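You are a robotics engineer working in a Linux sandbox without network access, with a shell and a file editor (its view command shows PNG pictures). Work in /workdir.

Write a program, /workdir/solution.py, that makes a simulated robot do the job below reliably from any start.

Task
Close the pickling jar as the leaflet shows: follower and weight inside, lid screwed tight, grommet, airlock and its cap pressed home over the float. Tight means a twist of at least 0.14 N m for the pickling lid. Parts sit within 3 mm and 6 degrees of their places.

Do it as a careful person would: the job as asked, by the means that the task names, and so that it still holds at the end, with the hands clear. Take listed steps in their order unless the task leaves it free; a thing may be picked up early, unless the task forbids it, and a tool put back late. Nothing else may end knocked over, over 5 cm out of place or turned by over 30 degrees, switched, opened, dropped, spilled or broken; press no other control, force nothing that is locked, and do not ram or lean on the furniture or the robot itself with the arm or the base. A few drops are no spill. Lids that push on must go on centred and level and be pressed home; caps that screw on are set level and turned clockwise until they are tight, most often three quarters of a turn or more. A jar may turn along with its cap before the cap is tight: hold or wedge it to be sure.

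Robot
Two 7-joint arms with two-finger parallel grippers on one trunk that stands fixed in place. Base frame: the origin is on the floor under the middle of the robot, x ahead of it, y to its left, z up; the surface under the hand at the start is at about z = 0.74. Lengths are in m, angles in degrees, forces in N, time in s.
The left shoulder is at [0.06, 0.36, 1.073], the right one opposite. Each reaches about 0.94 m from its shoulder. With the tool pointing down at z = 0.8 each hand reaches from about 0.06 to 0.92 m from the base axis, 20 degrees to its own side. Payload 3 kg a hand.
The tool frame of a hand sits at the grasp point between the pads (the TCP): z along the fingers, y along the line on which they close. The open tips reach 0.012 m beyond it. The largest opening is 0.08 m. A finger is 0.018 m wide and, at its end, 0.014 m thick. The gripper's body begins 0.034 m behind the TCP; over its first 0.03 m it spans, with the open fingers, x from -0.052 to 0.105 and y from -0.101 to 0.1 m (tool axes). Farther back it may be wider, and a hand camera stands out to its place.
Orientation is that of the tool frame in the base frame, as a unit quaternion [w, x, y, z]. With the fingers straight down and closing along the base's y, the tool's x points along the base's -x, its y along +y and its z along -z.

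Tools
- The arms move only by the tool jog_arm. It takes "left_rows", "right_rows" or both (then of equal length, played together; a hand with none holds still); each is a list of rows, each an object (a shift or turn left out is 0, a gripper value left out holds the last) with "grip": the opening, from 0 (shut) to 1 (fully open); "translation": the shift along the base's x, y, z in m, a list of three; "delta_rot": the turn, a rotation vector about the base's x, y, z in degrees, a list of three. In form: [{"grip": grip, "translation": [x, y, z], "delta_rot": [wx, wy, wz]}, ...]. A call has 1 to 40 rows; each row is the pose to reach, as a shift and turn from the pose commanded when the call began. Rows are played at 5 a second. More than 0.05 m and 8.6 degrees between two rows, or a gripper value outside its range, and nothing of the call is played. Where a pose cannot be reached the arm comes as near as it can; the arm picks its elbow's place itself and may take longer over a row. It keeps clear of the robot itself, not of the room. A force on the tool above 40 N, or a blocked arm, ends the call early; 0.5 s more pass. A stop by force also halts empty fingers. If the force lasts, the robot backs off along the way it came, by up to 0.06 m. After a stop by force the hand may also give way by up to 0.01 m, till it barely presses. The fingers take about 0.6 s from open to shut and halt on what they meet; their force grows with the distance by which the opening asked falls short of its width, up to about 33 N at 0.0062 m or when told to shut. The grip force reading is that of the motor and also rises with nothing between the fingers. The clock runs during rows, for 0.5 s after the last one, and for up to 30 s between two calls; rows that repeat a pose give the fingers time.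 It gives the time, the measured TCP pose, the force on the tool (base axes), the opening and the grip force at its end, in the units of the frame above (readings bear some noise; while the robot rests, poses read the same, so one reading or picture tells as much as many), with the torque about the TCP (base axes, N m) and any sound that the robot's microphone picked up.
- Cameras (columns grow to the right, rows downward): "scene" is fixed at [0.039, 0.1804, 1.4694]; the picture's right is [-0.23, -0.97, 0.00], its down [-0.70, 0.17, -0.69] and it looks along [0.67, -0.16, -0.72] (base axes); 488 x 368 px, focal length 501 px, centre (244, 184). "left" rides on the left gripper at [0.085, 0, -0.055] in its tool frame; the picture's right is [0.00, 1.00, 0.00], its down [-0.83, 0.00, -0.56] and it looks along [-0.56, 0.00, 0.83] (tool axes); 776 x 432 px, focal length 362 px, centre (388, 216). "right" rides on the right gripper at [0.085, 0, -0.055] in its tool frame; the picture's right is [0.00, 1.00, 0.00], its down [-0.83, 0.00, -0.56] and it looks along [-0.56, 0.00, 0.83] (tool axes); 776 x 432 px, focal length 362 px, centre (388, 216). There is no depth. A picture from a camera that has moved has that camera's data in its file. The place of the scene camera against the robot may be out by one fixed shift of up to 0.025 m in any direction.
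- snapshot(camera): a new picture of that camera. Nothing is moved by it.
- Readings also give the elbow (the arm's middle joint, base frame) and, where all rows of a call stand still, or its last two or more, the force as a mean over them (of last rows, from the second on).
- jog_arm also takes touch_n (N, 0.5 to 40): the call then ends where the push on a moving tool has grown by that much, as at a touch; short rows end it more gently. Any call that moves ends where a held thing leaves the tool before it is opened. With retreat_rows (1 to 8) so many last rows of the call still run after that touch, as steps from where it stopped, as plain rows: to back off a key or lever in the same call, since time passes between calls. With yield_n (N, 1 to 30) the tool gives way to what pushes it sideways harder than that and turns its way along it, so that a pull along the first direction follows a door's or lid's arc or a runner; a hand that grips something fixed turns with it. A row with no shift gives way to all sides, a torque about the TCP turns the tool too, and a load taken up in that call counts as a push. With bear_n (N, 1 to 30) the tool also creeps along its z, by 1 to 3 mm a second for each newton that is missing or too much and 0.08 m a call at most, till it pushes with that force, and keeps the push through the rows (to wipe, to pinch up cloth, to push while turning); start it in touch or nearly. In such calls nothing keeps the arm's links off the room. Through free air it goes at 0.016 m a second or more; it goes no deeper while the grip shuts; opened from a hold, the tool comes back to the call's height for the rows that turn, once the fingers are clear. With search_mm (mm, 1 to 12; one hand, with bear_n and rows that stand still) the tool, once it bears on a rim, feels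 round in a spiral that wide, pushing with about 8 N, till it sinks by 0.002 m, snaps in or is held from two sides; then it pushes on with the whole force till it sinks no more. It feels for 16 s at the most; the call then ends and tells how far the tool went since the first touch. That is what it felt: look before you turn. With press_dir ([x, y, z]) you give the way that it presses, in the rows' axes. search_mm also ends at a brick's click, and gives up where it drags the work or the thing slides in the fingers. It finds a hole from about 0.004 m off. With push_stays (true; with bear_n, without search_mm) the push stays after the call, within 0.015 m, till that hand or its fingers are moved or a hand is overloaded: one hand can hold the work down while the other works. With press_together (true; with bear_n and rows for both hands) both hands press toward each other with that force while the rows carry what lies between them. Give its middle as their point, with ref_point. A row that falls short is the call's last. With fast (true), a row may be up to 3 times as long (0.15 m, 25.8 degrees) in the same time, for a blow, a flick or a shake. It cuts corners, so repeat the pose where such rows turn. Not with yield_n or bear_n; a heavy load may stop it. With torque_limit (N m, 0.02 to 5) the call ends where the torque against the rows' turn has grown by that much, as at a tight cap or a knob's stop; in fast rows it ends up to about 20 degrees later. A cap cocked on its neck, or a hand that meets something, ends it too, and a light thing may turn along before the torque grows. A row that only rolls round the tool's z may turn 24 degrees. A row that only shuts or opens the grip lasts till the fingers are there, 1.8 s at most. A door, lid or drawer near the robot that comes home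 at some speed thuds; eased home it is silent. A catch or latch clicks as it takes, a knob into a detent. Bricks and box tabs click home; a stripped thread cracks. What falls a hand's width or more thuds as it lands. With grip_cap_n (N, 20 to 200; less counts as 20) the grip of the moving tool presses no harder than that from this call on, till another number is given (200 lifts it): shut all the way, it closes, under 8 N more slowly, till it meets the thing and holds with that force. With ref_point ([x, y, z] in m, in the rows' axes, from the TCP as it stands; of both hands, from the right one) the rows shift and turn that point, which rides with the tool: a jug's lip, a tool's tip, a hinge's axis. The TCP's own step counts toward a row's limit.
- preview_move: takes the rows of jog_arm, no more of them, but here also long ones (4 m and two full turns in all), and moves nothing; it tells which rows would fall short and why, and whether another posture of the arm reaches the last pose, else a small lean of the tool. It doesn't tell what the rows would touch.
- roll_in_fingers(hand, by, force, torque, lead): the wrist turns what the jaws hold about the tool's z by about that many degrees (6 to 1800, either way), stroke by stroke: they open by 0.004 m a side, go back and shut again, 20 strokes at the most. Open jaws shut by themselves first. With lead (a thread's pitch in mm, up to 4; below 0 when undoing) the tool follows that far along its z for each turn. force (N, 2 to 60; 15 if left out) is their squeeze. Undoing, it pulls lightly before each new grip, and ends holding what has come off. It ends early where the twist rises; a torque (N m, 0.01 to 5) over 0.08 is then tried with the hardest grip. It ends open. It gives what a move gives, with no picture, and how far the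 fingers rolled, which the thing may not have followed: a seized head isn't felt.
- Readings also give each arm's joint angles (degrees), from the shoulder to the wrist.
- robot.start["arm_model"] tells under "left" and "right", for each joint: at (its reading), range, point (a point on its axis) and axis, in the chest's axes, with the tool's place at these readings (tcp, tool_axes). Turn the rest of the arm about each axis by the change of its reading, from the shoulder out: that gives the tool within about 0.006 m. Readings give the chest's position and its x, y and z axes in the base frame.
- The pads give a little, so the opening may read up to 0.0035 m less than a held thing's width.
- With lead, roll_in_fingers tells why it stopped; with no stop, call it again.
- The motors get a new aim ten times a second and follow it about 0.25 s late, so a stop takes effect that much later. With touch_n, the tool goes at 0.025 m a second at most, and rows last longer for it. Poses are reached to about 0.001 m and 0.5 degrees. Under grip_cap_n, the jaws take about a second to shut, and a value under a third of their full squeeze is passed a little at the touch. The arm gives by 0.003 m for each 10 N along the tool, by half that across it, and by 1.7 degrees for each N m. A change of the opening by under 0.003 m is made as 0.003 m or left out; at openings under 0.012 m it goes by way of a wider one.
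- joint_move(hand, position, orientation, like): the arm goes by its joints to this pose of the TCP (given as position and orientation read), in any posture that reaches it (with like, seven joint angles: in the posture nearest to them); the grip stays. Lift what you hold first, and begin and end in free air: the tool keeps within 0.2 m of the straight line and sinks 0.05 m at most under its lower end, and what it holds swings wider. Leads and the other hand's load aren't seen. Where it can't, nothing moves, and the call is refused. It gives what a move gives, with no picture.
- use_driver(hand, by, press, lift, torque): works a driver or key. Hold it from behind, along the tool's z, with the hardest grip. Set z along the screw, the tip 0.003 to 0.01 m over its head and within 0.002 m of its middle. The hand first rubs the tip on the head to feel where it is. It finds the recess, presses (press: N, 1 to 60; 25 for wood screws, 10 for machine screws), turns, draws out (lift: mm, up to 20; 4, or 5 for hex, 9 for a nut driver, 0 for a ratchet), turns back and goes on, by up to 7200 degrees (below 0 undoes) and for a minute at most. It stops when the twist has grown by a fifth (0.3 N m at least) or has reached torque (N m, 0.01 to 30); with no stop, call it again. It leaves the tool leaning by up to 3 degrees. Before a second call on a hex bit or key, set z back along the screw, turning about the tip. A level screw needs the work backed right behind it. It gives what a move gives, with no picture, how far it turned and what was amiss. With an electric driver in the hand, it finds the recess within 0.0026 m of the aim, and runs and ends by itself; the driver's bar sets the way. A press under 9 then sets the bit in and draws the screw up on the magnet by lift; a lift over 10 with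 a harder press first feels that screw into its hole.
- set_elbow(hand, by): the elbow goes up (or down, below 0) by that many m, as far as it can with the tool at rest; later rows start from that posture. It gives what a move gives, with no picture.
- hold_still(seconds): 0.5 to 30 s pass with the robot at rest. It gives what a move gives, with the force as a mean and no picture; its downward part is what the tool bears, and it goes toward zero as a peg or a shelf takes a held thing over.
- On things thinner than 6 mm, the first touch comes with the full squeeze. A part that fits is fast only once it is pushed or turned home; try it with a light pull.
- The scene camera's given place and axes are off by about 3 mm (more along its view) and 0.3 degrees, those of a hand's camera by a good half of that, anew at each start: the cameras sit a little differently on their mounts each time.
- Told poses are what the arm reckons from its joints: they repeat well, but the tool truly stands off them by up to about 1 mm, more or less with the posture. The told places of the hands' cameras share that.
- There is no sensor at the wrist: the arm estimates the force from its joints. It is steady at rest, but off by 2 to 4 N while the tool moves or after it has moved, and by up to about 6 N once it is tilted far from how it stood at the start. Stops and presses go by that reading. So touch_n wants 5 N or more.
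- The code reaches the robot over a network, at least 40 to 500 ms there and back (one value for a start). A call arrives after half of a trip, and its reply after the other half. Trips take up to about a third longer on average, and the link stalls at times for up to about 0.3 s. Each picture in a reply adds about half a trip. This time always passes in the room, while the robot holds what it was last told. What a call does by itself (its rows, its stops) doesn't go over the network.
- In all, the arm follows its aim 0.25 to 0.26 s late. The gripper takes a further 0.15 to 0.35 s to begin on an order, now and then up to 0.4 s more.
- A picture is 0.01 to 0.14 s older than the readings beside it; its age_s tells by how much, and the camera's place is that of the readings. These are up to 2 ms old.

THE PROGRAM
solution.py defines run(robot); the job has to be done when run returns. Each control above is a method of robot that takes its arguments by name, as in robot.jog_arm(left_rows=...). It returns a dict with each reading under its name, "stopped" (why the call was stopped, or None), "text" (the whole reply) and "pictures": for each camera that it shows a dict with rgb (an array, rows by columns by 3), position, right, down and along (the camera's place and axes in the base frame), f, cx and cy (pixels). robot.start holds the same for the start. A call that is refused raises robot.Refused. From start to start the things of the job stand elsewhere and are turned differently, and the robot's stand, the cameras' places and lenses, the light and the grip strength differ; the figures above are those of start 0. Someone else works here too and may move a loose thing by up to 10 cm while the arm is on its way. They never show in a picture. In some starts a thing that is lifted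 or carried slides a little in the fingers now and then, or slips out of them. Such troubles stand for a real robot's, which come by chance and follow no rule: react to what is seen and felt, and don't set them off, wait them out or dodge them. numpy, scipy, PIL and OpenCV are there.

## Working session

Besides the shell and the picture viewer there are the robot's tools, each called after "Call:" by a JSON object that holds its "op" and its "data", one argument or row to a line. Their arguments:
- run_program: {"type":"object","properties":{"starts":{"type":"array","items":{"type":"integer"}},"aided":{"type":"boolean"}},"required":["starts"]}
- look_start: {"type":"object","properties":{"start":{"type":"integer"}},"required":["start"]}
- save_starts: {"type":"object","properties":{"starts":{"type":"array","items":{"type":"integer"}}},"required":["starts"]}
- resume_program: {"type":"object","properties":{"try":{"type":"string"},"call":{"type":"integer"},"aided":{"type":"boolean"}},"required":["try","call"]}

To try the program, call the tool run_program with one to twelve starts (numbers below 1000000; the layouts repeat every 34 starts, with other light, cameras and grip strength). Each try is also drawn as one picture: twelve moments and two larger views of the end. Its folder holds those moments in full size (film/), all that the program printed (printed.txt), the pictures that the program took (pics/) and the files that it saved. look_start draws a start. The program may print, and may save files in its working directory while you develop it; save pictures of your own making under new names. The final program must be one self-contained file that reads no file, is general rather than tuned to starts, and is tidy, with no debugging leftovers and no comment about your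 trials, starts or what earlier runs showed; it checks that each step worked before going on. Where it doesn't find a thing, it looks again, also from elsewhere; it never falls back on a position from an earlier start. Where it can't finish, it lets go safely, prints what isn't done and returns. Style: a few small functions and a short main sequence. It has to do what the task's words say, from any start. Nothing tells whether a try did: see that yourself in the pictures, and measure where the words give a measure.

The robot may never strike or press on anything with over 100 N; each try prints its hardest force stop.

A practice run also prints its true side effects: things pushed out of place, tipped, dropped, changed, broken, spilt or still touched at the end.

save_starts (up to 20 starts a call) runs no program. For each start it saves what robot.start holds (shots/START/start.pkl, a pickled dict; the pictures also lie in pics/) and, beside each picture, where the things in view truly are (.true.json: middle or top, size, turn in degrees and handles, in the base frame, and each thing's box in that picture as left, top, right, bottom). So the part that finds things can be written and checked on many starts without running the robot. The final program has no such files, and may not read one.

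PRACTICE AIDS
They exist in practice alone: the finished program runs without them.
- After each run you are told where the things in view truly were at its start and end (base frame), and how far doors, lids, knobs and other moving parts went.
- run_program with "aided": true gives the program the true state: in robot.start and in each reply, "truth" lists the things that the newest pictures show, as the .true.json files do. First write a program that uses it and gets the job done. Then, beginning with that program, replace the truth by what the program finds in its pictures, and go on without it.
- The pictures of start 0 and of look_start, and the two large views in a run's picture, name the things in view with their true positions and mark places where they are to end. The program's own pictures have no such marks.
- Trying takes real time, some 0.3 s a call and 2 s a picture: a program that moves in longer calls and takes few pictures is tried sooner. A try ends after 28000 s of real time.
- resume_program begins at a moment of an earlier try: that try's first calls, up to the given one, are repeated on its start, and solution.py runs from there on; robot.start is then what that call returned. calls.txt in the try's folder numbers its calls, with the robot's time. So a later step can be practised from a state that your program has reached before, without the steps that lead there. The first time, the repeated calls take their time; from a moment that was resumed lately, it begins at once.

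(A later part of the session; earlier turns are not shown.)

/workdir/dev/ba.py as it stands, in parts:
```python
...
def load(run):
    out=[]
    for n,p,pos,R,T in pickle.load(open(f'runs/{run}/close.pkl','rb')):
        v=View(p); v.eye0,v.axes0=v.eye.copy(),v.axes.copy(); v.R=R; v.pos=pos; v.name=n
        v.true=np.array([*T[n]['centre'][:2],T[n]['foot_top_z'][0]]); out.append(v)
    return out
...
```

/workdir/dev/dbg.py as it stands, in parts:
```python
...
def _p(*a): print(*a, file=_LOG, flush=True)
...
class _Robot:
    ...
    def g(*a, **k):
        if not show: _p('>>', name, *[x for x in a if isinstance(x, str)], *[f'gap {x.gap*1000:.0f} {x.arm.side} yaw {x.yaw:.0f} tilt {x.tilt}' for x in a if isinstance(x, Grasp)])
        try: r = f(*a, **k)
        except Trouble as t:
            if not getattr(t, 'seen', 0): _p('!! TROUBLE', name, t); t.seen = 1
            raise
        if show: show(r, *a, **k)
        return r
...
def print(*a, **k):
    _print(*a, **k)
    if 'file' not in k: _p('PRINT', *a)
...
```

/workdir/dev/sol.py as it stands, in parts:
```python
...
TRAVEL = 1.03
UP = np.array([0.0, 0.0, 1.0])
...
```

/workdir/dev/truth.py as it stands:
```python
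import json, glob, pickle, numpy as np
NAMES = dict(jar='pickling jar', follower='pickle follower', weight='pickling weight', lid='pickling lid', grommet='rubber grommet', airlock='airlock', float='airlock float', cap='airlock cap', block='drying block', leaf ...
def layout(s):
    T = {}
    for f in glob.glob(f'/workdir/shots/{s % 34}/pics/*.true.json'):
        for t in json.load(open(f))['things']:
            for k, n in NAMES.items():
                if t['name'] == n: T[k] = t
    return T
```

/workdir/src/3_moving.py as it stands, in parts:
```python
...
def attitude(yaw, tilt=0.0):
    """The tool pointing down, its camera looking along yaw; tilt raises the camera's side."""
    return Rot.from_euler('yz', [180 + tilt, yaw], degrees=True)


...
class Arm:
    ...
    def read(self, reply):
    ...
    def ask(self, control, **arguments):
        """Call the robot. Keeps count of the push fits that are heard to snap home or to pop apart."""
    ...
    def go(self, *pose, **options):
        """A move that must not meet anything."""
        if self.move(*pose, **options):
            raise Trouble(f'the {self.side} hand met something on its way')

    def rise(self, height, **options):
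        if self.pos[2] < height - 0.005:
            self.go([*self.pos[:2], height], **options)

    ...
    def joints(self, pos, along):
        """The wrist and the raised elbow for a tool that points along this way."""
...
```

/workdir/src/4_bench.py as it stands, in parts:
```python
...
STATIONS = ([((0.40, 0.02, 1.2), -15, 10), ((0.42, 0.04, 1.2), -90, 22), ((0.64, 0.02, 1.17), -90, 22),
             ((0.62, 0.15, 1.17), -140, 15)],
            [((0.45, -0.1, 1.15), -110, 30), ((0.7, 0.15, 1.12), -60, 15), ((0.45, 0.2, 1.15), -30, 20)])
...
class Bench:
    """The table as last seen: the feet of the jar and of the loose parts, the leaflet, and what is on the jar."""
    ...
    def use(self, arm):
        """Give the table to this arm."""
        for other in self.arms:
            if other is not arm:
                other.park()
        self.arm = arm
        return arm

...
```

```bash
cd /workdir; cat src/5_job.py; cat dev/dbg.py
```

```text
# ---------------------------------------------------------------- taking and leaving

def take(bench, name, grasp):
    """Look at the thing from close by, grip it and lift it a little."""
    gap, arm, yaw, tilt = grasp
    if gap < 0:
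        raise Trouble(f'no hand can get at the {name}')
    bench.use(arm).travel(grasp_point(name, bench.feet[name], yaw, tilt) + 0.05 * UP, yaw, tilt, opening_for(name))
    if not bench.locate(name, [arm.look()], bench.feet[name]):
        raise Trouble(f'the {name} is not where it was')
    foot, width = bench.feet[name], PARTS[name].grip[0] / 1000
    if not arm.lower(grasp_point(name, foot, yaw, tilt), yaw, tilt):
        raise Trouble(f'the fingers did not get down to the {name}')
    arm.grip(width - 0.003 if name == 'grommet' else 0, 200 if name in ('jar', 'lid') else 20)
    if abs(arm.width - width) > 0.006:
        raise Trouble(f'the fingers missed the {name}')
    arm.hold = Hold(name, arm.turn.inv().apply(foot - arm.pos), tilt, foot)
    arm.rise(arm.pos[2] + 0.015, step=0.008)


def check_hold(arm, view):
    """Measure how the part sits in the fingers now. False if it can't be made out."""
    name, offset, tilt, _ = arm.hold
    upright = arm.turn * attitude(0, tilt).inv()
    squeeze = min((1000 * arm.width + 0.8) / PARTS[name].grip[0], 1) if name == 'grommet' else 1
    seen = likeliest(*[match(name, [view], arm.pos + arm.turn.apply(offset), (play, 1.5, 8, 9), upright, squeeze)
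                       for play in (0, 6)])
    if seen.clarity > 0.5:
        lean = (upright.inv() * seen.turn).as_rotvec(degrees=True)[1]
        arm.hold = arm.hold._replace(offset=arm.turn.inv().apply(seen.foot - arm.pos), tilt=tilt - lean)
    return seen.clarity > 0.5


def feel_in(arm, place, yaw, depth):
    """Lower the held thing till it touches; if that is on the rim of its hole, feel round. True if it went in."""
    def on_rim():
        return depth > 0 and arm.pos[2] - arm.placing(place, yaw)[0][2] > depth - 0.003

    if arm.lower(*arm.placing(place + (depth + 0.003) * UP, yaw)):
        arm.move(*arm.placing(place - 0.002 * UP, yaw), step=0.002, touch_n=6)
    if on_rim():
        arm.jog([{}] * 3, bear_n=8, search_mm=3)
    return not on_rim()


def set_down(bench, arm, foot, yaw):
    name = arm.hold.name
    if name == 'jar':
        arm.move(*arm.placing(foot + 0.015 * UP, yaw), step=0.008, touch_n=15)
    else:
        arm.travel(*arm.placing(foot + 0.04 * UP, yaw))
        check_hold(arm, arm.look())
    if not feel_in(arm, foot, yaw, BLOCK_HEIGHT - BLOCK_FLOOR if name == 'airlock' else 0):
        raise Trouble('the airlock does not go back into its block')
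    arm.let_go()
    bench.feet[name] = foot


def put_back(bench, arm):
    """Leave the held thing where it came from, or as near to there as can be."""
    name, _, tilt, origin = arm.hold
    for foot in bench.places(name, origin):
        yaw = bench.landing(name, foot, arm, arm.bearing(foot), tilt)
        if yaw is not None:
            return set_down(bench, bench.use(arm), foot, yaw)
    raise Trouble(f'there is no free place for the {name}')


def clear_way(bench):
    """Move things till an upright hand can use each of them when its turn comes."""
    for _ in range(8):
        plans = (bench.plan_shift(name, room) for name in ORDER if name in bench.feet for room in (0.014, 0.008))
        plan = next(filter(None, plans), None)
        if not plan:
            break
        name, grasp, foot, yaw = plan
        take(bench, name, grasp)
        set_down(bench, grasp.arm, foot, yaw)


def recover(bench):
    """Get the hands free and look at everything anew."""
    if not bench.arm.hold:
        bench.arm.let_go()
    bench.survey()
    for arm in bench.arms:
        if arm.hold:
            put_back(bench, arm)


# ---------------------------------------------------------------- working over the jar

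def view_jar(bench, arm, name, roll):
    """A picture of the jar from a little to its side, high enough for this part to pass under the hand."""
    jar = bench.feet['jar']
    yaw, above = arm.bearing(jar) + roll, bench.seat(name) + UP * (entry(name) + size(name)[1] + 0.035)
    aside = above - attitude(yaw).apply([0.025, 0, 0])
    bench.use(arm).travel(aside if arm.slack(aside) > 0 else above, yaw, opening=None if arm.hold else 0.08)
    view = arm.look()
    if not bench.locate('jar', [view], jar):
        raise Trouble('the jar is not where it was')
    return view


def calibrate(bench, arm, name):
    """Find how the camera sits on its hand, by looking at the jar from four sides."""
    mark, rows, values = 'lid' if 'lid' in bench.stack else 'jar', [], []
    for roll in np.linspace(*arm.rolls, 4):
        view = view_jar(bench, arm, name, roll)
        rows.extend(np.c_[-arm.turn.as_matrix(), np.eye(3)[:, :2]])
        values.extend(match(mark, [view], bench.seat(mark), (4, 4, 3, 0)).foot - UP * bench.seat(mark))
    solution = np.linalg.lstsq(rows, values, rcond=None)[0]
    if abs(rows @ solution - values).max() > 0.003:
        raise Trouble('the views of the jar disagree')
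    arm.correction, arm.calibrated = solution[:3], True
    bench.feet['jar'] = resting('jar', solution[3:])


def line_up(bench, arm, name):
    """Measure the held part and its place in one picture. Returns the place."""
    view, base = view_jar(bench, arm, name, arm.sideways), PARTS[name].base
    if not check_hold(arm, view):
        raise Trouble(f'the {name} has shifted in the fingers')
    seen = match(base, [view], bench.seat(base), (4, 4, 1, 0))
    return seen.foot + bench.seat(name) - bench.seat(base)


def drop_in(arm, place, yaw, depth):
    """Lower the held part till the finger tips are just over the rim round it. True if nothing was in its way."""
    pos, yaw, tilt = arm.placing(place, yaw)
    return arm.lower(np.array([*pos[:2], place[2] + depth + TIP + 0.002]), yaw, tilt, approach=0.024)


def put_on(bench, name):
    """Fetch a part, bring it into its place as far as the fingers can follow, and let it go."""
    grasp = bench.best_grasp(name, bench.builders())
    arm = grasp.arm
    if not arm.calibrated:
        calibrate(bench, arm, name)
    take(bench, name, grasp)
    for _ in range(3):
        place = line_up(bench, arm, name)
        if (feel_in if name in FASTENING else drop_in)(arm, place, arm.yaw, entry(name)):
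            del bench.feet[name]
            return arm.let_go()
        arm.rise(arm.pos[2] + 0.03, step=0.008)
    raise Trouble(f'the {name} does not go in')


def find_on_jar(bench, arm, name):
    """The foot of a part that was left on the jar, from two sides."""
    views = [view_jar(bench, arm, name, roll) for roll in (0, arm.sideways)]
    seen = likeliest(match(name, views, bench.seat(name) + 0.002 * UP, (3, 3, 5, 0)),
                     match(name, views, bench.seat(name) + entry(name) / 2 * UP, (7, 7, 500 * entry(name) + 3, 0)))
    if seen.clarity < 0.5 or seen.colour < 0.3:
        raise Trouble(f'the {name} is not to be seen')
    return seen.foot


def felt_twist(arm):
    """The twist that the fingers hold: what the wrist's reading loses when they open."""
    held = arm.twist
    arm.grip(0.08)
    return held - arm.twist


def screw(bench, arm, name, foot):
    """One clockwise stroke, bearing down to hold the jar. True once the lid takes a firm twist twice running."""
    first, *yaws = arm.bearing(foot) + np.arange(arm.rolls[1], arm.rolls[0], -15)
    pos, firm = grasp_point(name, foot, first, 0), 0
    arm.travel(pos + 0.03 * UP, first, opening=0.08)
    if not arm.lower(pos, first, 0):
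        raise Trouble('the fingers did not get down to the lid')
    for yaw in yaws:
        if arm.width > 0.07:
            arm.grip(0)
        arm.go([*pos[:2], arm.pos[2]], yaw, 0, dwell=3, bear_n=25)
        if firm or arm.twist > 0.17:
            firm = firm + 1 if felt_twist(arm) > 0.2 else 0
        if firm == 2:
            break
    arm.let_go()
    return firm == 2


def press(bench, arm, name, foot):
    """Push on the part with the finger tips, a little harder each time. True once it has snapped home."""
    top, yaw, snaps = foot + UP * (size(name)[1] + TIP), arm.yaw, PUSH_FITS.index(name) + 1
    arm.travel(top + 0.025 * UP, yaw, opening=0.02 if name == 'airlock' else 0)
    if arm.lower(top + 0.004 * UP, yaw, 0):
        arm.move(top - 0.012 * UP, yaw, 0, step=0.002, touch_n=6)
    way = 0.12 * unit((arm.shoulder - top) * [1, 1, 0]) - UP  # a loaded hand gives outward
    for depth in np.arange(0.005, 0.024, 0.002):
        if bench.snaps() >= snaps or arm.jog([{'translation': list(t * depth * way)} for t in (0.5, 1, 1, 0.5, 0)]):
            break
    arm.rise(arm.pos[2] + 0.035, step=0.008)
    return bench.snaps() >= snaps


FASTENING = dict(lid=screw, grommet=press, airlock=press, cap=press)


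def secure(bench, name):
    """Look at a part on the jar and work on it till it is down in its seat and fast."""
    fast = name not in FASTENING
    for _ in range(7):
        arm = bench.builders()[0]
        foot = find_on_jar(bench, arm, name)
        proud = foot[2] - bench.seat(name)[2]
        if fast and proud < 0.003:
            return
        if name in FASTENING and proud < entry(name) - 0.002:
            fast = FASTENING[name](bench, arm, name, foot)
        else:
            bench.feet[name] = foot
            put_on(bench, name)
    raise Trouble(f'the {name} does not go home')


# ---------------------------------------------------------------- the job

def install(bench, name):
    """Get one part into its place, starting afresh after any trouble. True if it is there."""
    for attempt in range(8):
        try:
            if attempt or not bench.feet:
                recover(bench)
            clear_way(bench)
            if name in bench.feet:
                put_on(bench, name)
            secure(bench, name)
            bench.stack.append(name)
            return True
        except Trouble as trouble:
            print(f'Trouble with the {name}: {trouble}')
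    return False


def withdraw(bench):
    """Put down what is held and take the hands away."""
    for arm in bench.arms:
        try:
            if arm.hold:
                put_back(bench, arm)
            elif arm is bench.arm:
                arm.let_go()
            arm.park()
        except Trouble as trouble:
            print(f'The {arm.side} hand is not clear: {trouble}')


def run(robot):
    bench = Bench(robot)
    done = all(install(bench, name) for name in ORDER[1:])
    withdraw(bench)
    print('The jar is closed.' if done else 'Not done: ' + ', '.join(ORDER[len(bench.stack):]))


# ======== development wrapper ========
import pickle as _pickle, time as _time, traceback as _tb
_LOG = open('log.txt', 'w'); _T = {}; _N = [0]; _PIC = []
_NAMES = dict(jar='pickling jar', follower='pickle follower', weight='pickling weight', lid='pickling lid', grommet='rubber grommet', airlock='airlock', float='airlock float', cap='airlock cap', block='drying block')
def _p(*a): print(*a, file=_LOG, flush=True)
def _upd(o):
    for t in o.get('truth', []):
        for k, n in _NAMES.items():
            if t['name'] == n: _T[k] = t
class _Robot:
    def __init__(s, r): s._r, s.start, s.Refused = r, r.start, r.Refused; _upd(r.start)
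    def __getattr__(s, f):
        def call(**k):
            o = getattr(s._r, f)(**k); _N[0] += 1; _upd(o)
            extra = [l for l in o['text'].split('\n') if not l.startswith(('clock', 'left_', 'right_', 'chest')) and 'joints allow' not in l]
            if f == 'snapshot': _p(f'#{_N[0]} snap', o.get('heard') or ''); return o
            if f == 'hold_still' and not extra: return o
            side = 'right' if 'right_rows' in k or k.get('hand') == 'right' else 'left'
            g = lambda key: o[f'{side}_{key}']
            m = Rot.from_quat(np.roll(g('orientation'), -1)).as_matrix()
            opts = {a: b for a, b in k.items() if 'rows' not in a}
            _p(f'#{_N[0]} {o["clock"]:.1f} {side[0]} {g("position")} yaw {np.degrees(np.arctan2(-m[0,1], m[1,1])):.1f} tilt {np.degrees(np.arcsin(m[2,0])):.1f},{np.degrees(np.arcsin(m[2,1])):.1f} F {g("force")} Tz {g("wrist_torque")[2]} w {g("width")} g {g("grasp_force")}', opts or '', *[e[:260] for e in extra])
            return o
        return call
def _wrap(name, show=None):
    f = globals().get(name)
    if f is None: return
    def g(*a, **k):
        if not show: _p('>>', name, *[x for x in a if isinstance(x, str)], *[f'gap {x.gap*1000:.0f} {x.arm.side} yaw {x.yaw:.0f} tilt {x.tilt}' for x in a if isinstance(x, Grasp)])
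        try: r = f(*a, **k)
        except Trouble as t:
            if not getattr(t, 'seen', 0): _p('!! TROUBLE', name, t); t.seen = 1
            raise
        if show: show(r, *a, **k)
        return r
    globals()[name] = g
    for k, v in FASTENING.items():
        if v is f: FASTENING[k] = g
def _match(r, name, views, foot, spread, turn=Rot.identity(), squeeze=1):
    t = _T.get(name); tr = ''
    if t: tr = f" | truth err {np.round((r.foot + r.turn.apply(UP * size(name)[1] / 2) - t['centre']) * 1000, 1)} tilt {t['tilt']}"
    _p(f'     match {name} x{len(views)} s{spread[0]} {np.round(r.foot, 4)} d {np.round(turn.inv().apply(r.foot - foot) * 1000, 1)} lean {(turn.inv() * r.turn).as_rotvec(degrees=True)[1]:.1f} clar {r.clarity:.2f} col {r.colour:.2f}{tr}')
_wrap('match', _match)
_wrap('spot', lambda r, name, views, *a: _p(f'     spot {name} x{len(views)} {np.round(r[0], 3)} {r[1]:.2f}'))
_wrap('find_leaflet', lambda r, *a: _p('     leaflet', r))
for _f in 'install calibrate take set_down put_back line_up drop_in feel_in put_on find_on_jar screw press recover withdraw stand_up'.split(): _wrap(_f)
_wrap('felt_twist', lambda r, arm: _p(f'     twist {r:.2f} jar', _T.get('jar', {}).get('yaw'), 'lid', _T.get('lid', {}).get('yaw')))
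_wrap('calibrate', lambda r, b, arm, name: _p('     correction', np.round(arm.correction * 1000, 2)))
_print = print
def print(*a, **k):
    _print(*a, **k)
    if 'file' not in k: _p('PRINT', *a)
_run = run
def run(robot):
    try: _run(_Robot(robot))
    except Exception: _p(_tb.format_exc()); raise
    _p('END', {k: (t['centre'], t['tilt']) for k, t in _T.items()})
```

```bash
cd /workdir; ls runs | tail -5; ls runs/034_start0 | head; tail -n 30 runs/034_start0/log.txt | cut -c1-400; tail -n 8 runs/034_start0/calls.txt | cut -c1-600; cat dev/mkx.sh; cat dev/lib.py
```

```text
033_start0
033_start13
033_start3
033_start8
034_start0
calls.txt
film
film.png
log.txt
pics
printed.txt
solution.py
     spot lid x7 [0.402 0.049] 0.52
     match lid x7 s9 [0.3985 0.048  0.8685] d [-3.5 -1.  -1.5] lean 0.0 clar 0.75 col 0.65 | truth err [-1.5  1.   1.5] tilt 0
     spot airlock x7 [ 0.285 -0.461] 0.45
     match airlock x7 s9 [ 0.2833 -0.4623  0.744 ] d [-1.7 -1.3  0. ] lean 0.0 clar 0.03 col 0.13 | truth err [ 199.3 -942.3  760. ] tilt 90
>> find_on_jar airlock
#527 990.9 l [0.2505, 0.4205, 1.3032] yaw 0.1 tilt -0.1,0.1 F [1.4, -1.6, -0.5] Tz 0.0 w 0.08 g 0.0 
#528 995.6 r [0.4139, 0.068, 1.0303] yaw 50.6 tilt 0.0,-0.4 F [1.4, -2.5, -0.9] Tz -0.03 w 0.0797 g 0.0 
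#529 997.4 r [0.4158, 0.0673, 0.9992] yaw 50.6 tilt 0.2,0.1 F [1.0, -1.5, -0.1] Tz -0.02 w 0.0797 g 0.2 {'touch_n': 15}
#531 snap 
     match lid x1 s9 [0.3992 0.0473 0.871 ] d [ 0.7 -0.7  1. ] lean 0.0 clar 0.72 col 0.68 | truth err [-0.8  0.3  4. ] tilt 0
#532 1001.8 r [0.3801, 0.0631, 1.0001] yaw 140.3 tilt -0.2,0.1 F [3.3, -1.5, -1.5] Tz -0.01 w 0.0797 g 0.0 
#534 snap 
     match lid x1 s9 [0.4011 0.0472 0.8712] d [ 1.9 -0.   1.2] lean 0.0 clar 0.73 col 0.68 | truth err [1.1 0.2 4.2] tilt 0
     match airlock x2 s3 [0.3984 0.0454 0.8822] d [-2.6 -1.9 -2.8] lean 0.0 clar 0.21 col 0.00 | truth err [ 314.4 -434.6  898.2] tilt 90
     match airlock x2 s7 [0.3984 0.0454 0.8823] d [-2.6 -1.9 -8.7] lean 0.0 clar 0.21 col 0.00 | truth err [ 314.4 -434.6  898.3] tilt 90
!! TROUBLE find_on_jar the airlock is not to be seen
PRINT Trouble with the airlock: the airlock is not to be seen
>> recover
#535 1005.3 r [0.3803, 0.0632, 1.0001] yaw 140.0 tilt -0.3,0.1 F [2.9, -1.7, -1.3] Tz -0.01 w 0.0797 g 0.3 {'grip_cap_n': 200}
#536 1006.9 r [0.3803, 0.0629, 1.0351] yaw 140.0 tilt -0.3,0.1 F [1.2, -1.4, -2.0] Tz -0.21 w 0.0797 g 0.0 
#537 1007.9 r [0.3806, 0.0626, 1.0902] yaw 140.0 tilt -0.3,-0.1 F [3.2, -1.9, -2.4] Tz -0.2 w 0.0797 g 0.1 
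#538 1012.4 r [0.2955, -0.2513, 1.2284] yaw 48.9 tilt -0.0,0.1 F [2.3, -1.3, -1.1] Tz -0.04 w 0.0797 g 0.1  the right forearm leant on something, up to 91 N hardest press of base, trunk or arm so far: 86 N stops so far: 1 stopped in row 14 (right hand): the arm was blocked; the commanded pose is now the measured one
!! TROUBLE recover the right hand met something on its way
PRINT Trouble with the airlock: the right hand met something on its way
>> withdraw
#539 1013.4 r [0.2942, -0.2504, 1.2289] yaw 48.9 tilt -0.2,0.2 F [1.9, -1.9, -1.0] Tz -0.15 w 0.0797 g 0.0 {'grip_cap_n': 200} hardest press of base, trunk or arm so far: 86 N stops so far: 1
#540 1015.0 r [0.2937, -0.2505, 1.264] yaw 48.9 tilt -0.2,0.2 F [1.9, -0.5, -2.7] Tz -0.12 w 0.0797 g 0.0  hardest press of base, trunk or arm so far: 86 N stops so far: 1
#541 1017.0 r [0.2504, -0.4204, 1.3026] yaw -0.0 tilt -0.1,0.0 F [2.7, -0.5, -1.0] Tz -0.08 w 0.0797 g 0.1  hardest press of base, trunk or arm so far: 86 N stops so far: 1
PRINT Not done: airlock, float, cap
END {'jar': ([0.4, 0.047, 0.81], 0), 'follower': ([0.4, 0.048, 0.863], 0), 'weight': ([0.4, 0.048, 0.861], 0), 'float': ([0.612, -0.1, 0.755], 0), 'lid': ([0.4, 0.047, 0.878], 0), 'grommet': ([0.4, 0.047, 0.89], 0), 'airlock': ([0.084, 0.48, 0.017], 90), 'cap': ([0.617, 0.07, 0.746], 0), 'block': ([0.456, -0.108, 0.75], 0)}
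534 1002.9 s snapshot
535 1005.3 s jog_arm
536 1006.9 s jog_arm
537 1007.9 s jog_arm
538 1012.4 s jog_arm
539 1013.4 s jog_arm
540 1015.0 s jog_arm
541 1017.0 s jog_arm
#!/bin/bash
# usage: mkx.sh experiment.py  -> solution.py = src + experiment (redefines run) + logger
cd /workdir; cat src/[0-9]_*.py > solution.py
python3 - >> solution.py <<'P'
import pickle
s=pickle.load(open('/workdir/shots/3/start.pkl','rb'))
print('_MODEL =', repr(s['arm_model']))
P
cat "$1" dev/dbg.py >> solution.py; python3 -m py_compile solution.py
import sys, re, json, glob, pickle, time, numpy as np, cv2
sys.path.insert(0,'/workdir/dev')
exec(''.join(open(f).read() for f in sorted(glob.glob('/workdir/src/[0-9]_*.py'))))
from truth import layout
class Fake:
    class Refused(Exception): pass
    def __init__(s, n): s.start = pickle.load(open(f'/workdir/shots/{n % 34}/start.pkl','rb'))
def load_view(f, corr=np.zeros(3), hidden=None):
    d=json.load(open(f[:-4]+'.json')); d['rgb']=cv2.imread(f)[...,::-1]
    if hidden is None:
        A=np.array([d['right'],d['down'],d['along']]).T; C=np.array([[0,1,0],[-.83,0,-.56],[-.56,0,.83]]).T
        turn=Rot.from_matrix(A@C.T); pos=np.array(d['position'])-turn.apply([.085,0,-.055])
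        hidden=[pos+turn.apply(p) for p in fingers(0.08)]
    return View(d,corr,hidden)
def parse(run):
    """Per picture: file, context, correction, pose, and the matches logged after it."""
    pics=[f for f in sorted(glob.glob(run+'/pics/*.png'),key=lambda f:int(f.split('/')[-1].split('_')[0])) if not f.split('/')[-1].startswith('000')]
    nums=lambda s: np.array(re.findall(r'-?\d+\.?\d*(?:e-?\d+)?',s),float)
    out=[]; ctx=''; corr={'l':np.zeros(3),'r':np.zeros(3)}; last=None
    for l in open(run+'/log.txt'):
        if l.startswith('>>'): ctx=l[3:].strip()
        elif ' snap' in l[:12]:
            if len(out)>=len(pics): break
            out.append(dict(f=pics[len(out)],ctx=ctx,corr=corr[last['side']].copy(),matches=[],**last))
        elif l.startswith('#') and ' yaw ' in l:
            last=dict(side=l.split()[2],pos=nums(re.search(r'\[(.*?)\]',l)[1]),yaw=float(re.search(r'yaw (\S+)',l)[1]),tilt=float(re.search(r'tilt (\S+?),',l)[1]),w=float(re.search(r' w (\S+)',l)[1]))
        elif 'correction' in l: corr[last['side']]=nums(l)/1000
        elif l.strip().startswith('match') and out and 'truth' in l:
            br=re.findall(r'\[([^\]]*)\]',l); out[-1]['matches'].append((l.split()[1],nums(br[0]),nums(br[0])-nums(br[2])/1000))
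    return out
def view_of(p):
    turn=attitude(p['yaw'],p['tilt'])
    return load_view(p['f'],turn.apply(p['corr']),[p['pos']+turn.apply(x) for x in fingers(p['w'])])
```

```bash
cd /workdir; ls runs/034_start0/film; grep -n "park\|0.2504, -0.42\|0.250., -0.42" runs/034_start0/log.txt | cut -c1-200 | head -20; grep -n "^#5[0-3][0-9]" runs/034_start0/log.txt | cut -c1-120 | head -50; python3 - <<'P'
import pickle, numpy as np
s=pickle.load(open('/workdir/shots/0/start.pkl','rb'))
m=s['arm_model']['right']
for k in m: print(k, np.round(m[k],3).tolist() if not isinstance(m[k],str) else m[k])
P
```

```text
00_0s.png
01_52s.png
02_79s.png
03_133s.png
04_189s.png
05_237s.png
06_342s.png
07_425s.png
08_600s.png
09_820s.png
10_912s.png
11_1017s.png
445:#340 636.2 r [0.2502, -0.4202, 1.3027] yaw -0.2 tilt 0.0,0.1 F [1.5, 0.0, -1.2] Tz -0.01 w 0.0797 g 0.1 
751:#541 1017.0 r [0.2504, -0.4204, 1.3026] yaw -0.0 tilt -0.1,0.0 F [2.7, -0.5, -1.0] Tz -0.08 w 0.0797 g 0.1  hardest press of base, trunk or arm so far: 86 N stops so far: 1
685:#501 snap 
692:#502 944.0 r [0.3811, 0.0639, 0.9996] yaw 140.0 tilt -0.3,0.1 F [2.7, -2.2, -1.1] Tz -0.05 w 0.0797 g 0.0 {'grip_cap
693:#503 945.6 r [0.3811, 0.0641, 1.0347] yaw 139.9 tilt -0.3,-0.0 F [1.1, -1.3, -2.4] Tz -0.17 w 0.0797 g 0.1 
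694:#504 946.6 r [0.3814, 0.0636, 1.0899] yaw 140.0 tilt -0.3,-0.1 F [1.3, -1.9, -1.9] Tz -0.12 w 0.0797 g 0.0 
695:#505 951.0 r [0.249, -0.4201, 1.3028] yaw -0.3 tilt 0.1,0.1 F [2.1, -0.4, -1.1] Tz -0.2 w 0.0797 g 0.0 
696:#506 955.4 l [0.3995, 0.0209, 1.1996] yaw -15.2 tilt 10.3,0.0 F [-0.4, -0.4, 1.8] Tz 0.11 w 0.08 g 0.0 
697:#508 snap 
698:#509 959.4 l [0.4209, 0.0399, 1.2005] yaw -90.0 tilt 22.1,-0.2 F [1.4, 0.4, 0.1] Tz 0.18 w 0.08 g 0.2 
699:#511 snap 
700:#512 962.9 l [0.639, 0.0191, 1.1701] yaw -89.9 tilt 21.9,0.1 F [2.2, 0.2, 1.6] Tz 0.12 w 0.08 g 0.0 
701:#514 snap 
702:#515 966.9 l [0.6198, 0.1494, 1.1698] yaw -140.0 tilt 15.2,0.0 F [1.2, -1.5, 2.5] Tz 0.11 w 0.08 g 0.0 
703:#517 snap 
713:#518 974.6 l [0.4503, -0.0995, 1.1502] yaw -109.8 tilt 30.4,0.1 F [3.8, -0.7, 1.5] Tz 0.22 w 0.08 g 0.0 
714:#520 snap 
715:#521 979.1 l [0.7, 0.1503, 1.1196] yaw -60.0 tilt 14.6,-0.4 F [1.2, -1.2, 0.1] Tz 0.07 w 0.08 g 0.0 
716:#523 snap 
717:#524 982.7 l [0.4503, 0.2007, 1.1497] yaw -30.0 tilt 19.8,0.1 F [2.2, -0.1, 1.3] Tz 0.08 w 0.08 g 0.1 
718:#526 snap 
729:#527 990.9 l [0.2505, 0.4205, 1.3032] yaw 0.1 tilt -0.1,0.1 F [1.4, -1.6, -0.5] Tz 0.0 w 0.08 g 0.0 
730:#528 995.6 r [0.4139, 0.068, 1.0303] yaw 50.6 tilt 0.0,-0.4 F [1.4, -2.5, -0.9] Tz -0.03 w 0.0797 g 0.0 
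731:#529 997.4 r [0.4158, 0.0673, 0.9992] yaw 50.6 tilt 0.2,0.1 F [1.0, -1.5, -0.1] Tz -0.02 w 0.0797 g 0.2 {'touch_n': 
732:#531 snap 
734:#532 1001.8 r [0.3801, 0.0631, 1.0001] yaw 140.3 tilt -0.2,0.1 F [3.3, -1.5, -1.5] Tz -0.01 w 0.0797 g 0.0 
735:#534 snap 
742:#535 1005.3 r [0.3803, 0.0632, 1.0001] yaw 140.0 tilt -0.3,0.1 F [2.9, -1.7, -1.3] Tz -0.01 w 0.0797 g 0.3 {'grip_ca
743:#536 1006.9 r [0.3803, 0.0629, 1.0351] yaw 140.0 tilt -0.3,0.1 F [1.2, -1.4, -2.0] Tz -0.21 w 0.0797 g 0.0 
744:#537 1007.9 r [0.3806, 0.0626, 1.0902] yaw 140.0 tilt -0.3,-0.1 F [3.2, -1.9, -2.4] Tz -0.2 w 0.0797 g 0.1 
745:#538 1012.4 r [0.2955, -0.2513, 1.2284] yaw 48.9 tilt -0.0,0.1 F [2.3, -1.3, -1.1] Tz -0.04 w 0.0797 g 0.1  the righ
749:#539 1013.4 r [0.2942, -0.2504, 1.2289] yaw 48.9 tilt -0.2,0.2 F [1.9, -1.9, -1.0] Tz -0.15 w 0.0797 g 0.0 {'grip_ca
at [11.51, -12.45, 7.01, 138.01, 1.84, 54.35, 17.24]
range [[-164.0, 164.0], [-99.0, 99.0], [-164.0, 164.0], [6.0, 174.0], [-164.0, 164.0], [-33.0, 179.0], [-209.0, 119.0]]
point [[0.06, -0.36, 0.0], [0.06, -0.36, 0.0], [-0.007, -0.374, 0.309], [0.07, -0.348, 0.326], [0.413, -0.238, 0.17], [0.413, -0.238, 0.17], [0.497, -0.212, 0.062]]
axis [[0.0, 0.0, 1.0], [-0.2, 0.98, 0.0], [-0.211, -0.043, 0.976], [-0.315, 0.949, -0.026], [0.776, 0.241, -0.583], [-0.297, 0.955, -0.0], [0.0, -0.0, -1.0]]Traceback (most recent call last):
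  File "<stdin>", line 4, in <module>
    return _wrapfunc(a, 'round', decimals=decimals, out=out)
    return _wrapit(obj, method, *args, **kwds)
    result = getattr(arr, method)(*args, **kwds)
numpy._core._exceptions._UFuncOutputCastingError: Cannot cast ufunc 'multiply' output from dtype('float64') to dtype('bool') with casting rule 'same_kind'
```

View /workdir/runs/034_start0/film.png

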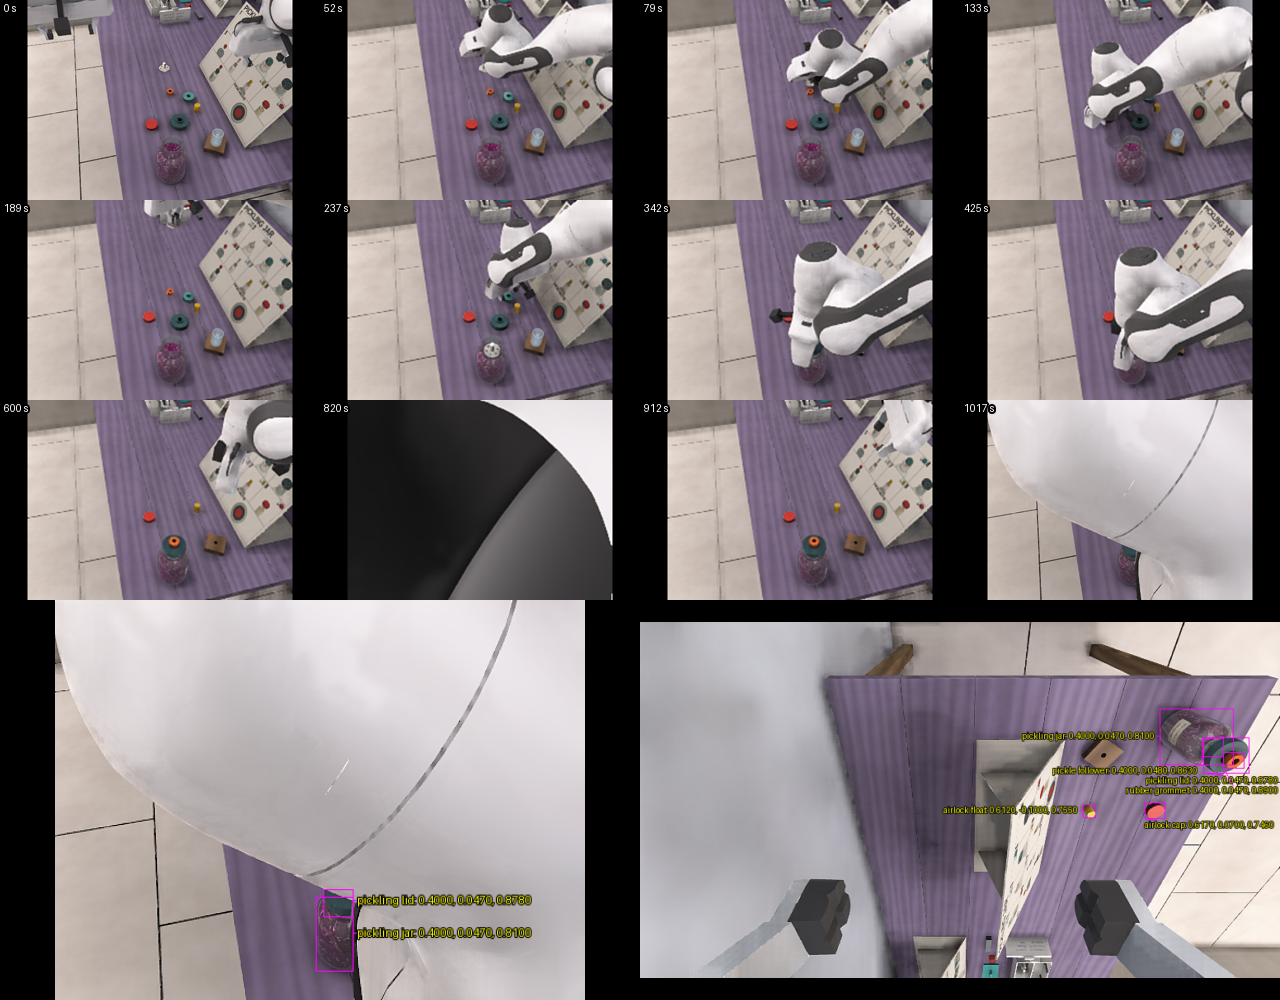

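```bash
cd /workdir; python3 - <<'P'
import re
s=open('dev/dbg.py').read()
s=s.replace('''g {g("grasp_force")}', opts''','''g {g("grasp_force")} E {np.round(g("elbow"), 2).tolist()} J {np.round(g("joint angles")).astype(int).tolist()}', opts''')
open('dev/dbg.py','w').write(s)
P
ls dev; cat > dev/x20.py <<'P'

def run(robot):
    b = Bench(robot); L, R = b.arms
    mode = int(round(robot.start['left_position'][0] * 1e4)) % 1
    def show(arm, tag):
        o = robot.hold_still(seconds=0.5)
        e = np.array(o[arm.side + '_elbow']); m = arm.joints(arm.pos, arm.turn.apply(UP))[1]
        _p('   ELBOW', tag, arm.side, np.round(e, 3), 'model', np.round(m, 3), 'off', round(np.linalg.norm(e - m), 3), np.round(o[arm.side + '_joint angles']))
    for cycle in range(4):
        arm = b.use(L); show(R, 'parked'); arm.rise(TRAVEL + 0.06)
        for st in STATIONS[0] + STATIONS[1]:
            arm.go(*st); show(L, 'station')
        if cycle >= 2:
            L.ask('set_elbow', hand='left', by=0.2); show(L, 'set')
        arm = b.use(R); show(L, 'parked')
        if cycle >= 2:
            L.ask('set_elbow', hand='left', by=0.2); show(L, 'set')
        arm.go([0.415, 0.067, 1.03], 50, 0); show(R, 'jar')
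        arm.go([0.38, 0.063, 1.03], 140, 0); show(R, 'jar')
        if cycle >= 2:
            R.ask('set_elbow', hand='right', by=0.2); show(R, 'set')
P
dev/mkx.sh dev/x20.py
```

```text
__pycache__
ba.py
ba2.py
base.py
brief.sh
close.py
col.py
d1.py
d2.py
dbg.py
draw.py
dz.py
e1.py
e2.py
e3.py
e4.py
hand.py
lib.py
m1.py
m2.py
m3.py
mkx.sh
mlib.py
mont.py
motion.py
oval.py
p20.py
plan.py
reach.py
rz.py
sheet.py
sol.py
stat.py
study.py
sv.py
t_base.py
t_leaf.py
t_spot.py
t_table.py
tab.py
truth.py
vision.py
x1.py
x2.py
zoom.py
```

Call:
{"op": "run_program", "data": {
  "starts": [0]
}}

```text
start 0: the program ran to its end; ended at 207 s after 104 calls; force stops 0; side effects: none; picture: runs/035_start0/film.png
truly, at the start (base frame, m): pickling jar middle [0.406, 0.051, 0.81], turned 76.0 degrees; pickle follower middle [0.862, -0.045, 0.755], turned 150.0 degrees; pickling weight middle [0.674, -0.09, 0.749], turned 67.0 degrees; airlock float middle [0.612, -0.1, 0.755], turned 87.0 degrees; pickling lid middle [0.571, -0.025, 0.751], turned 78.0 degrees; rubber grommet middle [0.714, -0.03, 0.749], turned 114.0 degrees; airlock middle [0.456, -0.107, 0.777], turned 148.0 degrees; airlock cap middle [0.583, 0.069, 0.746], turned -121.0 degrees; pickling jar leaflet middle [0.636, -0.288, 0.873], turned -179.0 degrees; drying block middle [0.456, -0.107, 0.75], turned 148.0 degrees
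truly, at the end (base frame, m): pickling jar middle [0.406, 0.051, 0.81], turned 76.0 degrees; pickle follower middle [0.862, -0.045, 0.755], turned 150.0 degrees; pickling weight middle [0.674, -0.09, 0.749], turned 67.0 degrees; airlock float middle [0.612, -0.1, 0.755], turned 87.0 degrees; pickling lid middle [0.571, -0.025, 0.751], turned 78.0 degrees; rubber grommet middle [0.714, -0.03, 0.749], turned 114.0 degrees; airlock middle [0.456, -0.107, 0.777], turned 148.0 degrees; airlock cap middle [0.583, 0.069, 0.746], turned -121.0 degrees; drying block middle [0.456, -0.107, 0.75], turned 148.0 degrees
```

```bash
cd /workdir; grep -E "ELBOW|leant|blocked" runs/035_start0/log.txt | cut -c1-200
```

```text
   ELBOW parked right [-0.171 -0.391  1.302] model [-0.157 -0.291  1.308] off 0.101 [  5. -60.  -9. 130.  -8. 110.  -2.]
   ELBOW station left [0.071 0.324 1.397] model [0.083 0.338 1.398] off 0.019 [ 19. -10.  22. 108.   8.  90.  25.]
   ELBOW station left [0.095 0.309 1.394] model [0.101 0.313 1.394] off 0.007 [ 24.  -4.  23. 103. -14.  98. -43.]
   ELBOW station left [0.271 0.229 1.284] model [0.258 0.213 1.288] off 0.022 [ 26.  36.  18.  53. -28. 106. -52.]
   ELBOW station left [0.147 0.325 1.386] model [0.145 0.321 1.386] off 0.005 [   4.    2.   20.  104.  -15.   68. -110.]
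   ELBOW station left [0.193 0.223 1.338] model [0.155 0.204 1.344] off 0.043 [ 33.  23.  32.  79. -33. 103. -46.]
   ELBOW station left [0.292 0.293 1.293] model [0.282 0.273 1.296] off 0.023 [ 10.  34.  17.  63. -18.  97. -35.]
   ELBOW station left [0.069 0.336 1.399] model [0.075 0.353 1.399] off 0.018 [  6. -12.  16. 117.   0.  94.  -9.]
   ELBOW parked left [-0.166  0.336  1.308] model [-0.156  0.292  1.309] off 0.045 [ -8. -59.  -4. 130.  -4. 109. -11.]
   ELBOW jar right [ 0.134 -0.286  1.383] model [ 0.126 -0.28   1.383] off 0.01 [ 25.   4.  26. 120.  -2.  57.   2.]
   ELBOW jar right [ 0.108 -0.295  1.389] model [ 0.109 -0.296  1.39 ] off 0.001 [ 24.  -0.  28. 125.   0.  55. -87.]
   ELBOW parked right [-0.157 -0.293  1.308] model [-0.157 -0.292  1.308] off 0.001 [-17. -59.  -0. 130.  -0. 108. -18.]
   ELBOW station left [0.058 0.307 1.395] model [0.084 0.337 1.398] off 0.04 [ -2. -12.  40. 108.  11.  90.  22.]
   ELBOW station left [0.089 0.303 1.393] model [0.1   0.314 1.394] off 0.016 [  5.  -5.  41. 103. -12.  97. -44.]
   ELBOW station left [0.284 0.242 1.279] model [0.256 0.213 1.29 ] off 0.042 [ 17.  38.  36.  53. -38. 109. -48.]
   ELBOW station left [0.149 0.33  1.386] model [0.144 0.321 1.387] off 0.01 [ -18.    3.   43.  104.  -17.   68. -109.]
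   ELBOW station left [0.22  0.233 1.328] model [0.157 0.202 1.343] off 0.072 [ 20.  28.  51.  78. -41. 107. -42.]
   ELBOW station left [0.303 0.318 1.287] model [0.281 0.274 1.298] off 0.051 [ -2.  37.  37.  63. -29. 100. -30.]
   ELBOW station left [0.059 0.306 1.395] model [0.077 0.353 1.399] off 0.05 [-19. -15.  38. 117.   5.  94. -14.]
   ELBOW parked left [-0.142  0.256  1.307] model [-0.157  0.291  1.308] off 0.038 [-26. -59.   3. 130.   3. 109. -23.]
   ELBOW jar right [ 0.154 -0.303  1.381] model [ 0.126 -0.28   1.383] off 0.036 [-10.   8.  62. 120.  -8.  57.   6.]
   ELBOW jar right [ 0.104 -0.293  1.389] model [ 0.108 -0.296  1.39 ] off 0.005 [-16.  -1.  69. 125.   1.  55. -88.]
   ELBOW parked right [-0.1   -0.187  1.299] model [-0.156 -0.291  1.308] off 0.118 [-44. -60.  10. 130.  10. 110. -36.]
   ELBOW station left [0.021 0.246 1.377] model [0.084 0.337 1.398] off 0.113 [-33. -24.  63. 107.  24.  95.  11.]
   ELBOW station left [0.063 0.278 1.389] model [0.1   0.315 1.394] off 0.052 [-25. -12.  67. 103.  -6.  96. -50.]
   ELBOW station left [0.298 0.251 1.269] model [0.256 0.213 1.29 ] off 0.06 [ 10.  43.  52.  52. -49. 113. -45.]
   ELBOW station left [0.199 0.408 1.365] model [0.145 0.32  1.386] off 0.105 [-53.  22.  90. 102. -38.  77. -96.]
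   ELBOW station left [0.237 0.239 1.319] model [0.156 0.202 1.342] off 0.092 [ 15.  32.  61.  78. -46. 110. -39.]
   ELBOW station left [0.312 0.334 1.279] model [0.28  0.274 1.299] off 0.071 [ -8.  40.  50.  63. -37. 102. -27.]
   ELBOW station left [0.048 0.27  1.387] model [0.075 0.354 1.4  ] off 0.089 [-36. -20.  52. 117.  10.  95. -19.]
   ELBOW set left [0.053 0.292 1.392] model [0.075 0.353 1.399] off 0.066 [-27. -17.  45. 117.   7.  95. -16.]
   ELBOW parked left [-0.133  0.239  1.307] model [-0.155  0.292  1.309] off 0.057 [-30. -59.   5. 130.   4. 109. -26.]
   ELBOW set left [-0.133  0.239  1.307] model [-0.156  0.292  1.309] off 0.058 [-30. -59.   5. 130.   4. 109. -26.]
   ELBOW jar right [-0.022 -0.122  1.281] model [ 0.126 -0.28   1.383] off 0.24 [-52. -50.  86. 116.  52.  76. -34.]
   ELBOW jar right [-0.008 -0.194  1.346] model [ 0.109 -0.296  1.39 ] off 0.161 [ -41.  -31.   86.  123.   36.   64. -113.]
   ELBOW set right [ 0.054 -0.252  1.381] model [ 0.108 -0.297  1.39 ] off 0.071 [-37. -14.  87. 125.  17.  57. -99.]
   ELBOW parked right [-0.087 -0.173  1.297] model [-0.156 -0.291  1.309] off 0.137 [-48. -61.  11. 129.  11. 111. -38.]
   ELBOW station left [0.006 0.218 1.362] model [0.083 0.339 1.398] off 0.148 [-40. -31.  65. 107.  29.  98.   6.]
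   ELBOW station left [0.05  0.262 1.384] model [0.1   0.314 1.394] off 0.073 [-32. -16.  71. 103.  -2.  96. -53.]
   ELBOW station left [0.227 0.153 1.263] model [0.257 0.213 1.289] off 0.072 [-113.  -46.  119.   54.   18.  104.  -72.]
   ELBOW station left [0.134 0.296 1.385] model [0.145 0.321 1.386] off 0.027 [ -86.   -6.  108.  104.   -8.   67. -115.]
   ELBOW station left [0.088 0.152 1.323] model [0.156 0.203 1.344] off 0.088 [-78. -31. 120.  81.  -1.  95. -66.]
   ELBOW station left [0.26  0.189 1.267] model [0.28  0.273 1.299] off 0.092 [-124.  -45.  119.   64.   26.   98.  -56.]
   ELBOW station left [0.038 0.22  1.367] model [0.075 0.353 1.399] off 0.142 [-50. -30.  62. 117.  17.  97. -28.]
   ELBOW set left [0.053 0.289 1.392] model [0.076 0.353 1.399] off 0.068 [-28. -18.  46. 117.   7.  95. -17.]
   ELBOW parked left [-0.129  0.23   1.306] model [-0.156  0.292  1.309] off 0.067 [-32. -59.   6. 130.   5. 109. -28.]
   ELBOW set left [-0.129  0.23   1.306] model [-0.156  0.292  1.309] off 0.067 [-32. -59.   6. 130.   5. 109. -28.]
   ELBOW jar right [-0.031 -0.107  1.257] model [ 0.126 -0.28   1.383] off 0.266 [-52. -56.  84. 116.  57.  80. -37.]
   ELBOW jar right [-0.028 -0.169  1.323] model [ 0.109 -0.296  1.39 ] off 0.198 [ -42.  -39.   85.  122.   42.   68. -117.]
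   ELBOW set right [ 0.082 -0.275  1.388] model [ 0.109 -0.296  1.39 ] off 0.034 [-35.  -6.  86. 125.   8.  56. -93.]
```

```bash
cd /workdir; cat > dev/x21.py <<'P'

def run(robot):
    b = Bench(robot); L, R = b.arms
    def show(arm, tag):
        o = robot.hold_still(seconds=0.5)
        e = np.array(o[arm.side + '_elbow']); m = arm.joints(arm.pos, arm.turn.apply(UP))[1]
        _p('   ELBOW', tag, arm.side, np.round(e, 3), 'model', np.round(m, 3), 'off', round(np.linalg.norm(e - m), 3), np.round(o[arm.side + '_joint angles']))
    def swing(arm, pos, yaw, tilt):
        bearing = arm.bearing(pos); s0 = np.sign(robot.start['arm_model'][arm.side]['axis'][0][2])
        try:
            r = arm.ask('joint_move', hand=arm.side, position=list(pos), orientation=list(np.roll(attitude(yaw, tilt).as_quat(), 1)), like=[s0 * bearing, 0, 0, 110, 0, 70, arm.sense * (yaw - bearing)])
        except Trouble as t:
            _p('REFUSED', t)
        show(arm, 'swing')
    home = lambda arm: arm.shoulder + [0.19, 0.06 * np.sign(arm.shoulder[1]), 0.23]
    for cycle in range(2):
        swing(R, home(R), 0, 0)
        for st in STATIONS[0] + STATIONS[1]:
            if cycle: swing(L, *st)
            else: L.go(*st); show(L, 'station')
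        swing(L, home(L), 0, 0)
        swing(R, [0.415, 0.067, 1.09], 50, 0)
        R.go([0.38, 0.063, 1.09], 140, 0); show(R, 'jar')
        swing(R, [0.70, -0.1, 1.09], -60, 0)
        swing(R, [0.70, -0.1, 1.09], 190, 0)
        swing(R, [0.86, -0.045, 1.09], 20, 30)
        swing(R, [0.86, -0.045, 1.03], 20, 30)
        swing(R, [0.45, 0.15, 1.09], 140, 25)
        R.go([0.38, 0.063, 1.09], 140, 0); show(R, 'jar')
        swing(R, [0.38, 0.063, 1.09], 140, 0)
P
dev/mkx.sh dev/x21.py
```

```text
(no output)
```

Call:
{"op": "run_program", "data": {
  "starts": [0],
  "aided": true
}}

```text
start 0: the program ran to its end; ended at 128 s after 72 calls; force stops 0; side effects: none; picture: runs/036_start0/film.png
truly, at the start (base frame, m): pickling jar middle [0.406, 0.051, 0.81], turned 76.0 degrees; pickle follower middle [0.862, -0.045, 0.755], turned 150.0 degrees; pickling weight middle [0.674, -0.09, 0.749], turned 67.0 degrees; airlock float middle [0.612, -0.1, 0.755], turned 87.0 degrees; pickling lid middle [0.571, -0.025, 0.751], turned 78.0 degrees; rubber grommet middle [0.714, -0.03, 0.749], turned 114.0 degrees; airlock middle [0.456, -0.107, 0.777], turned 148.0 degrees; airlock cap middle [0.583, 0.069, 0.746], turned -121.0 degrees; pickling jar leaflet middle [0.636, -0.288, 0.873], turned -179.0 degrees; drying block middle [0.456, -0.107, 0.75], turned 148.0 degrees
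truly, at the end (base frame, m): pickling jar middle [0.406, 0.051, 0.81], turned 76.0 degrees; pickle follower middle [0.862, -0.045, 0.755], turned 150.0 degrees; pickling weight middle [0.674, -0.09, 0.749], turned 67.0 degrees; airlock float middle [0.612, -0.1, 0.755], turned 87.0 degrees; pickling lid middle [0.571, -0.025, 0.751], turned 78.0 degrees; rubber grommet middle [0.714, -0.03, 0.749], turned 114.0 degrees; airlock middle [0.456, -0.107, 0.777], turned 148.0 degrees; airlock cap middle [0.583, 0.069, 0.746], turned -121.0 degrees; drying block middle [0.456, -0.107, 0.75], turned 148.0 degrees
```

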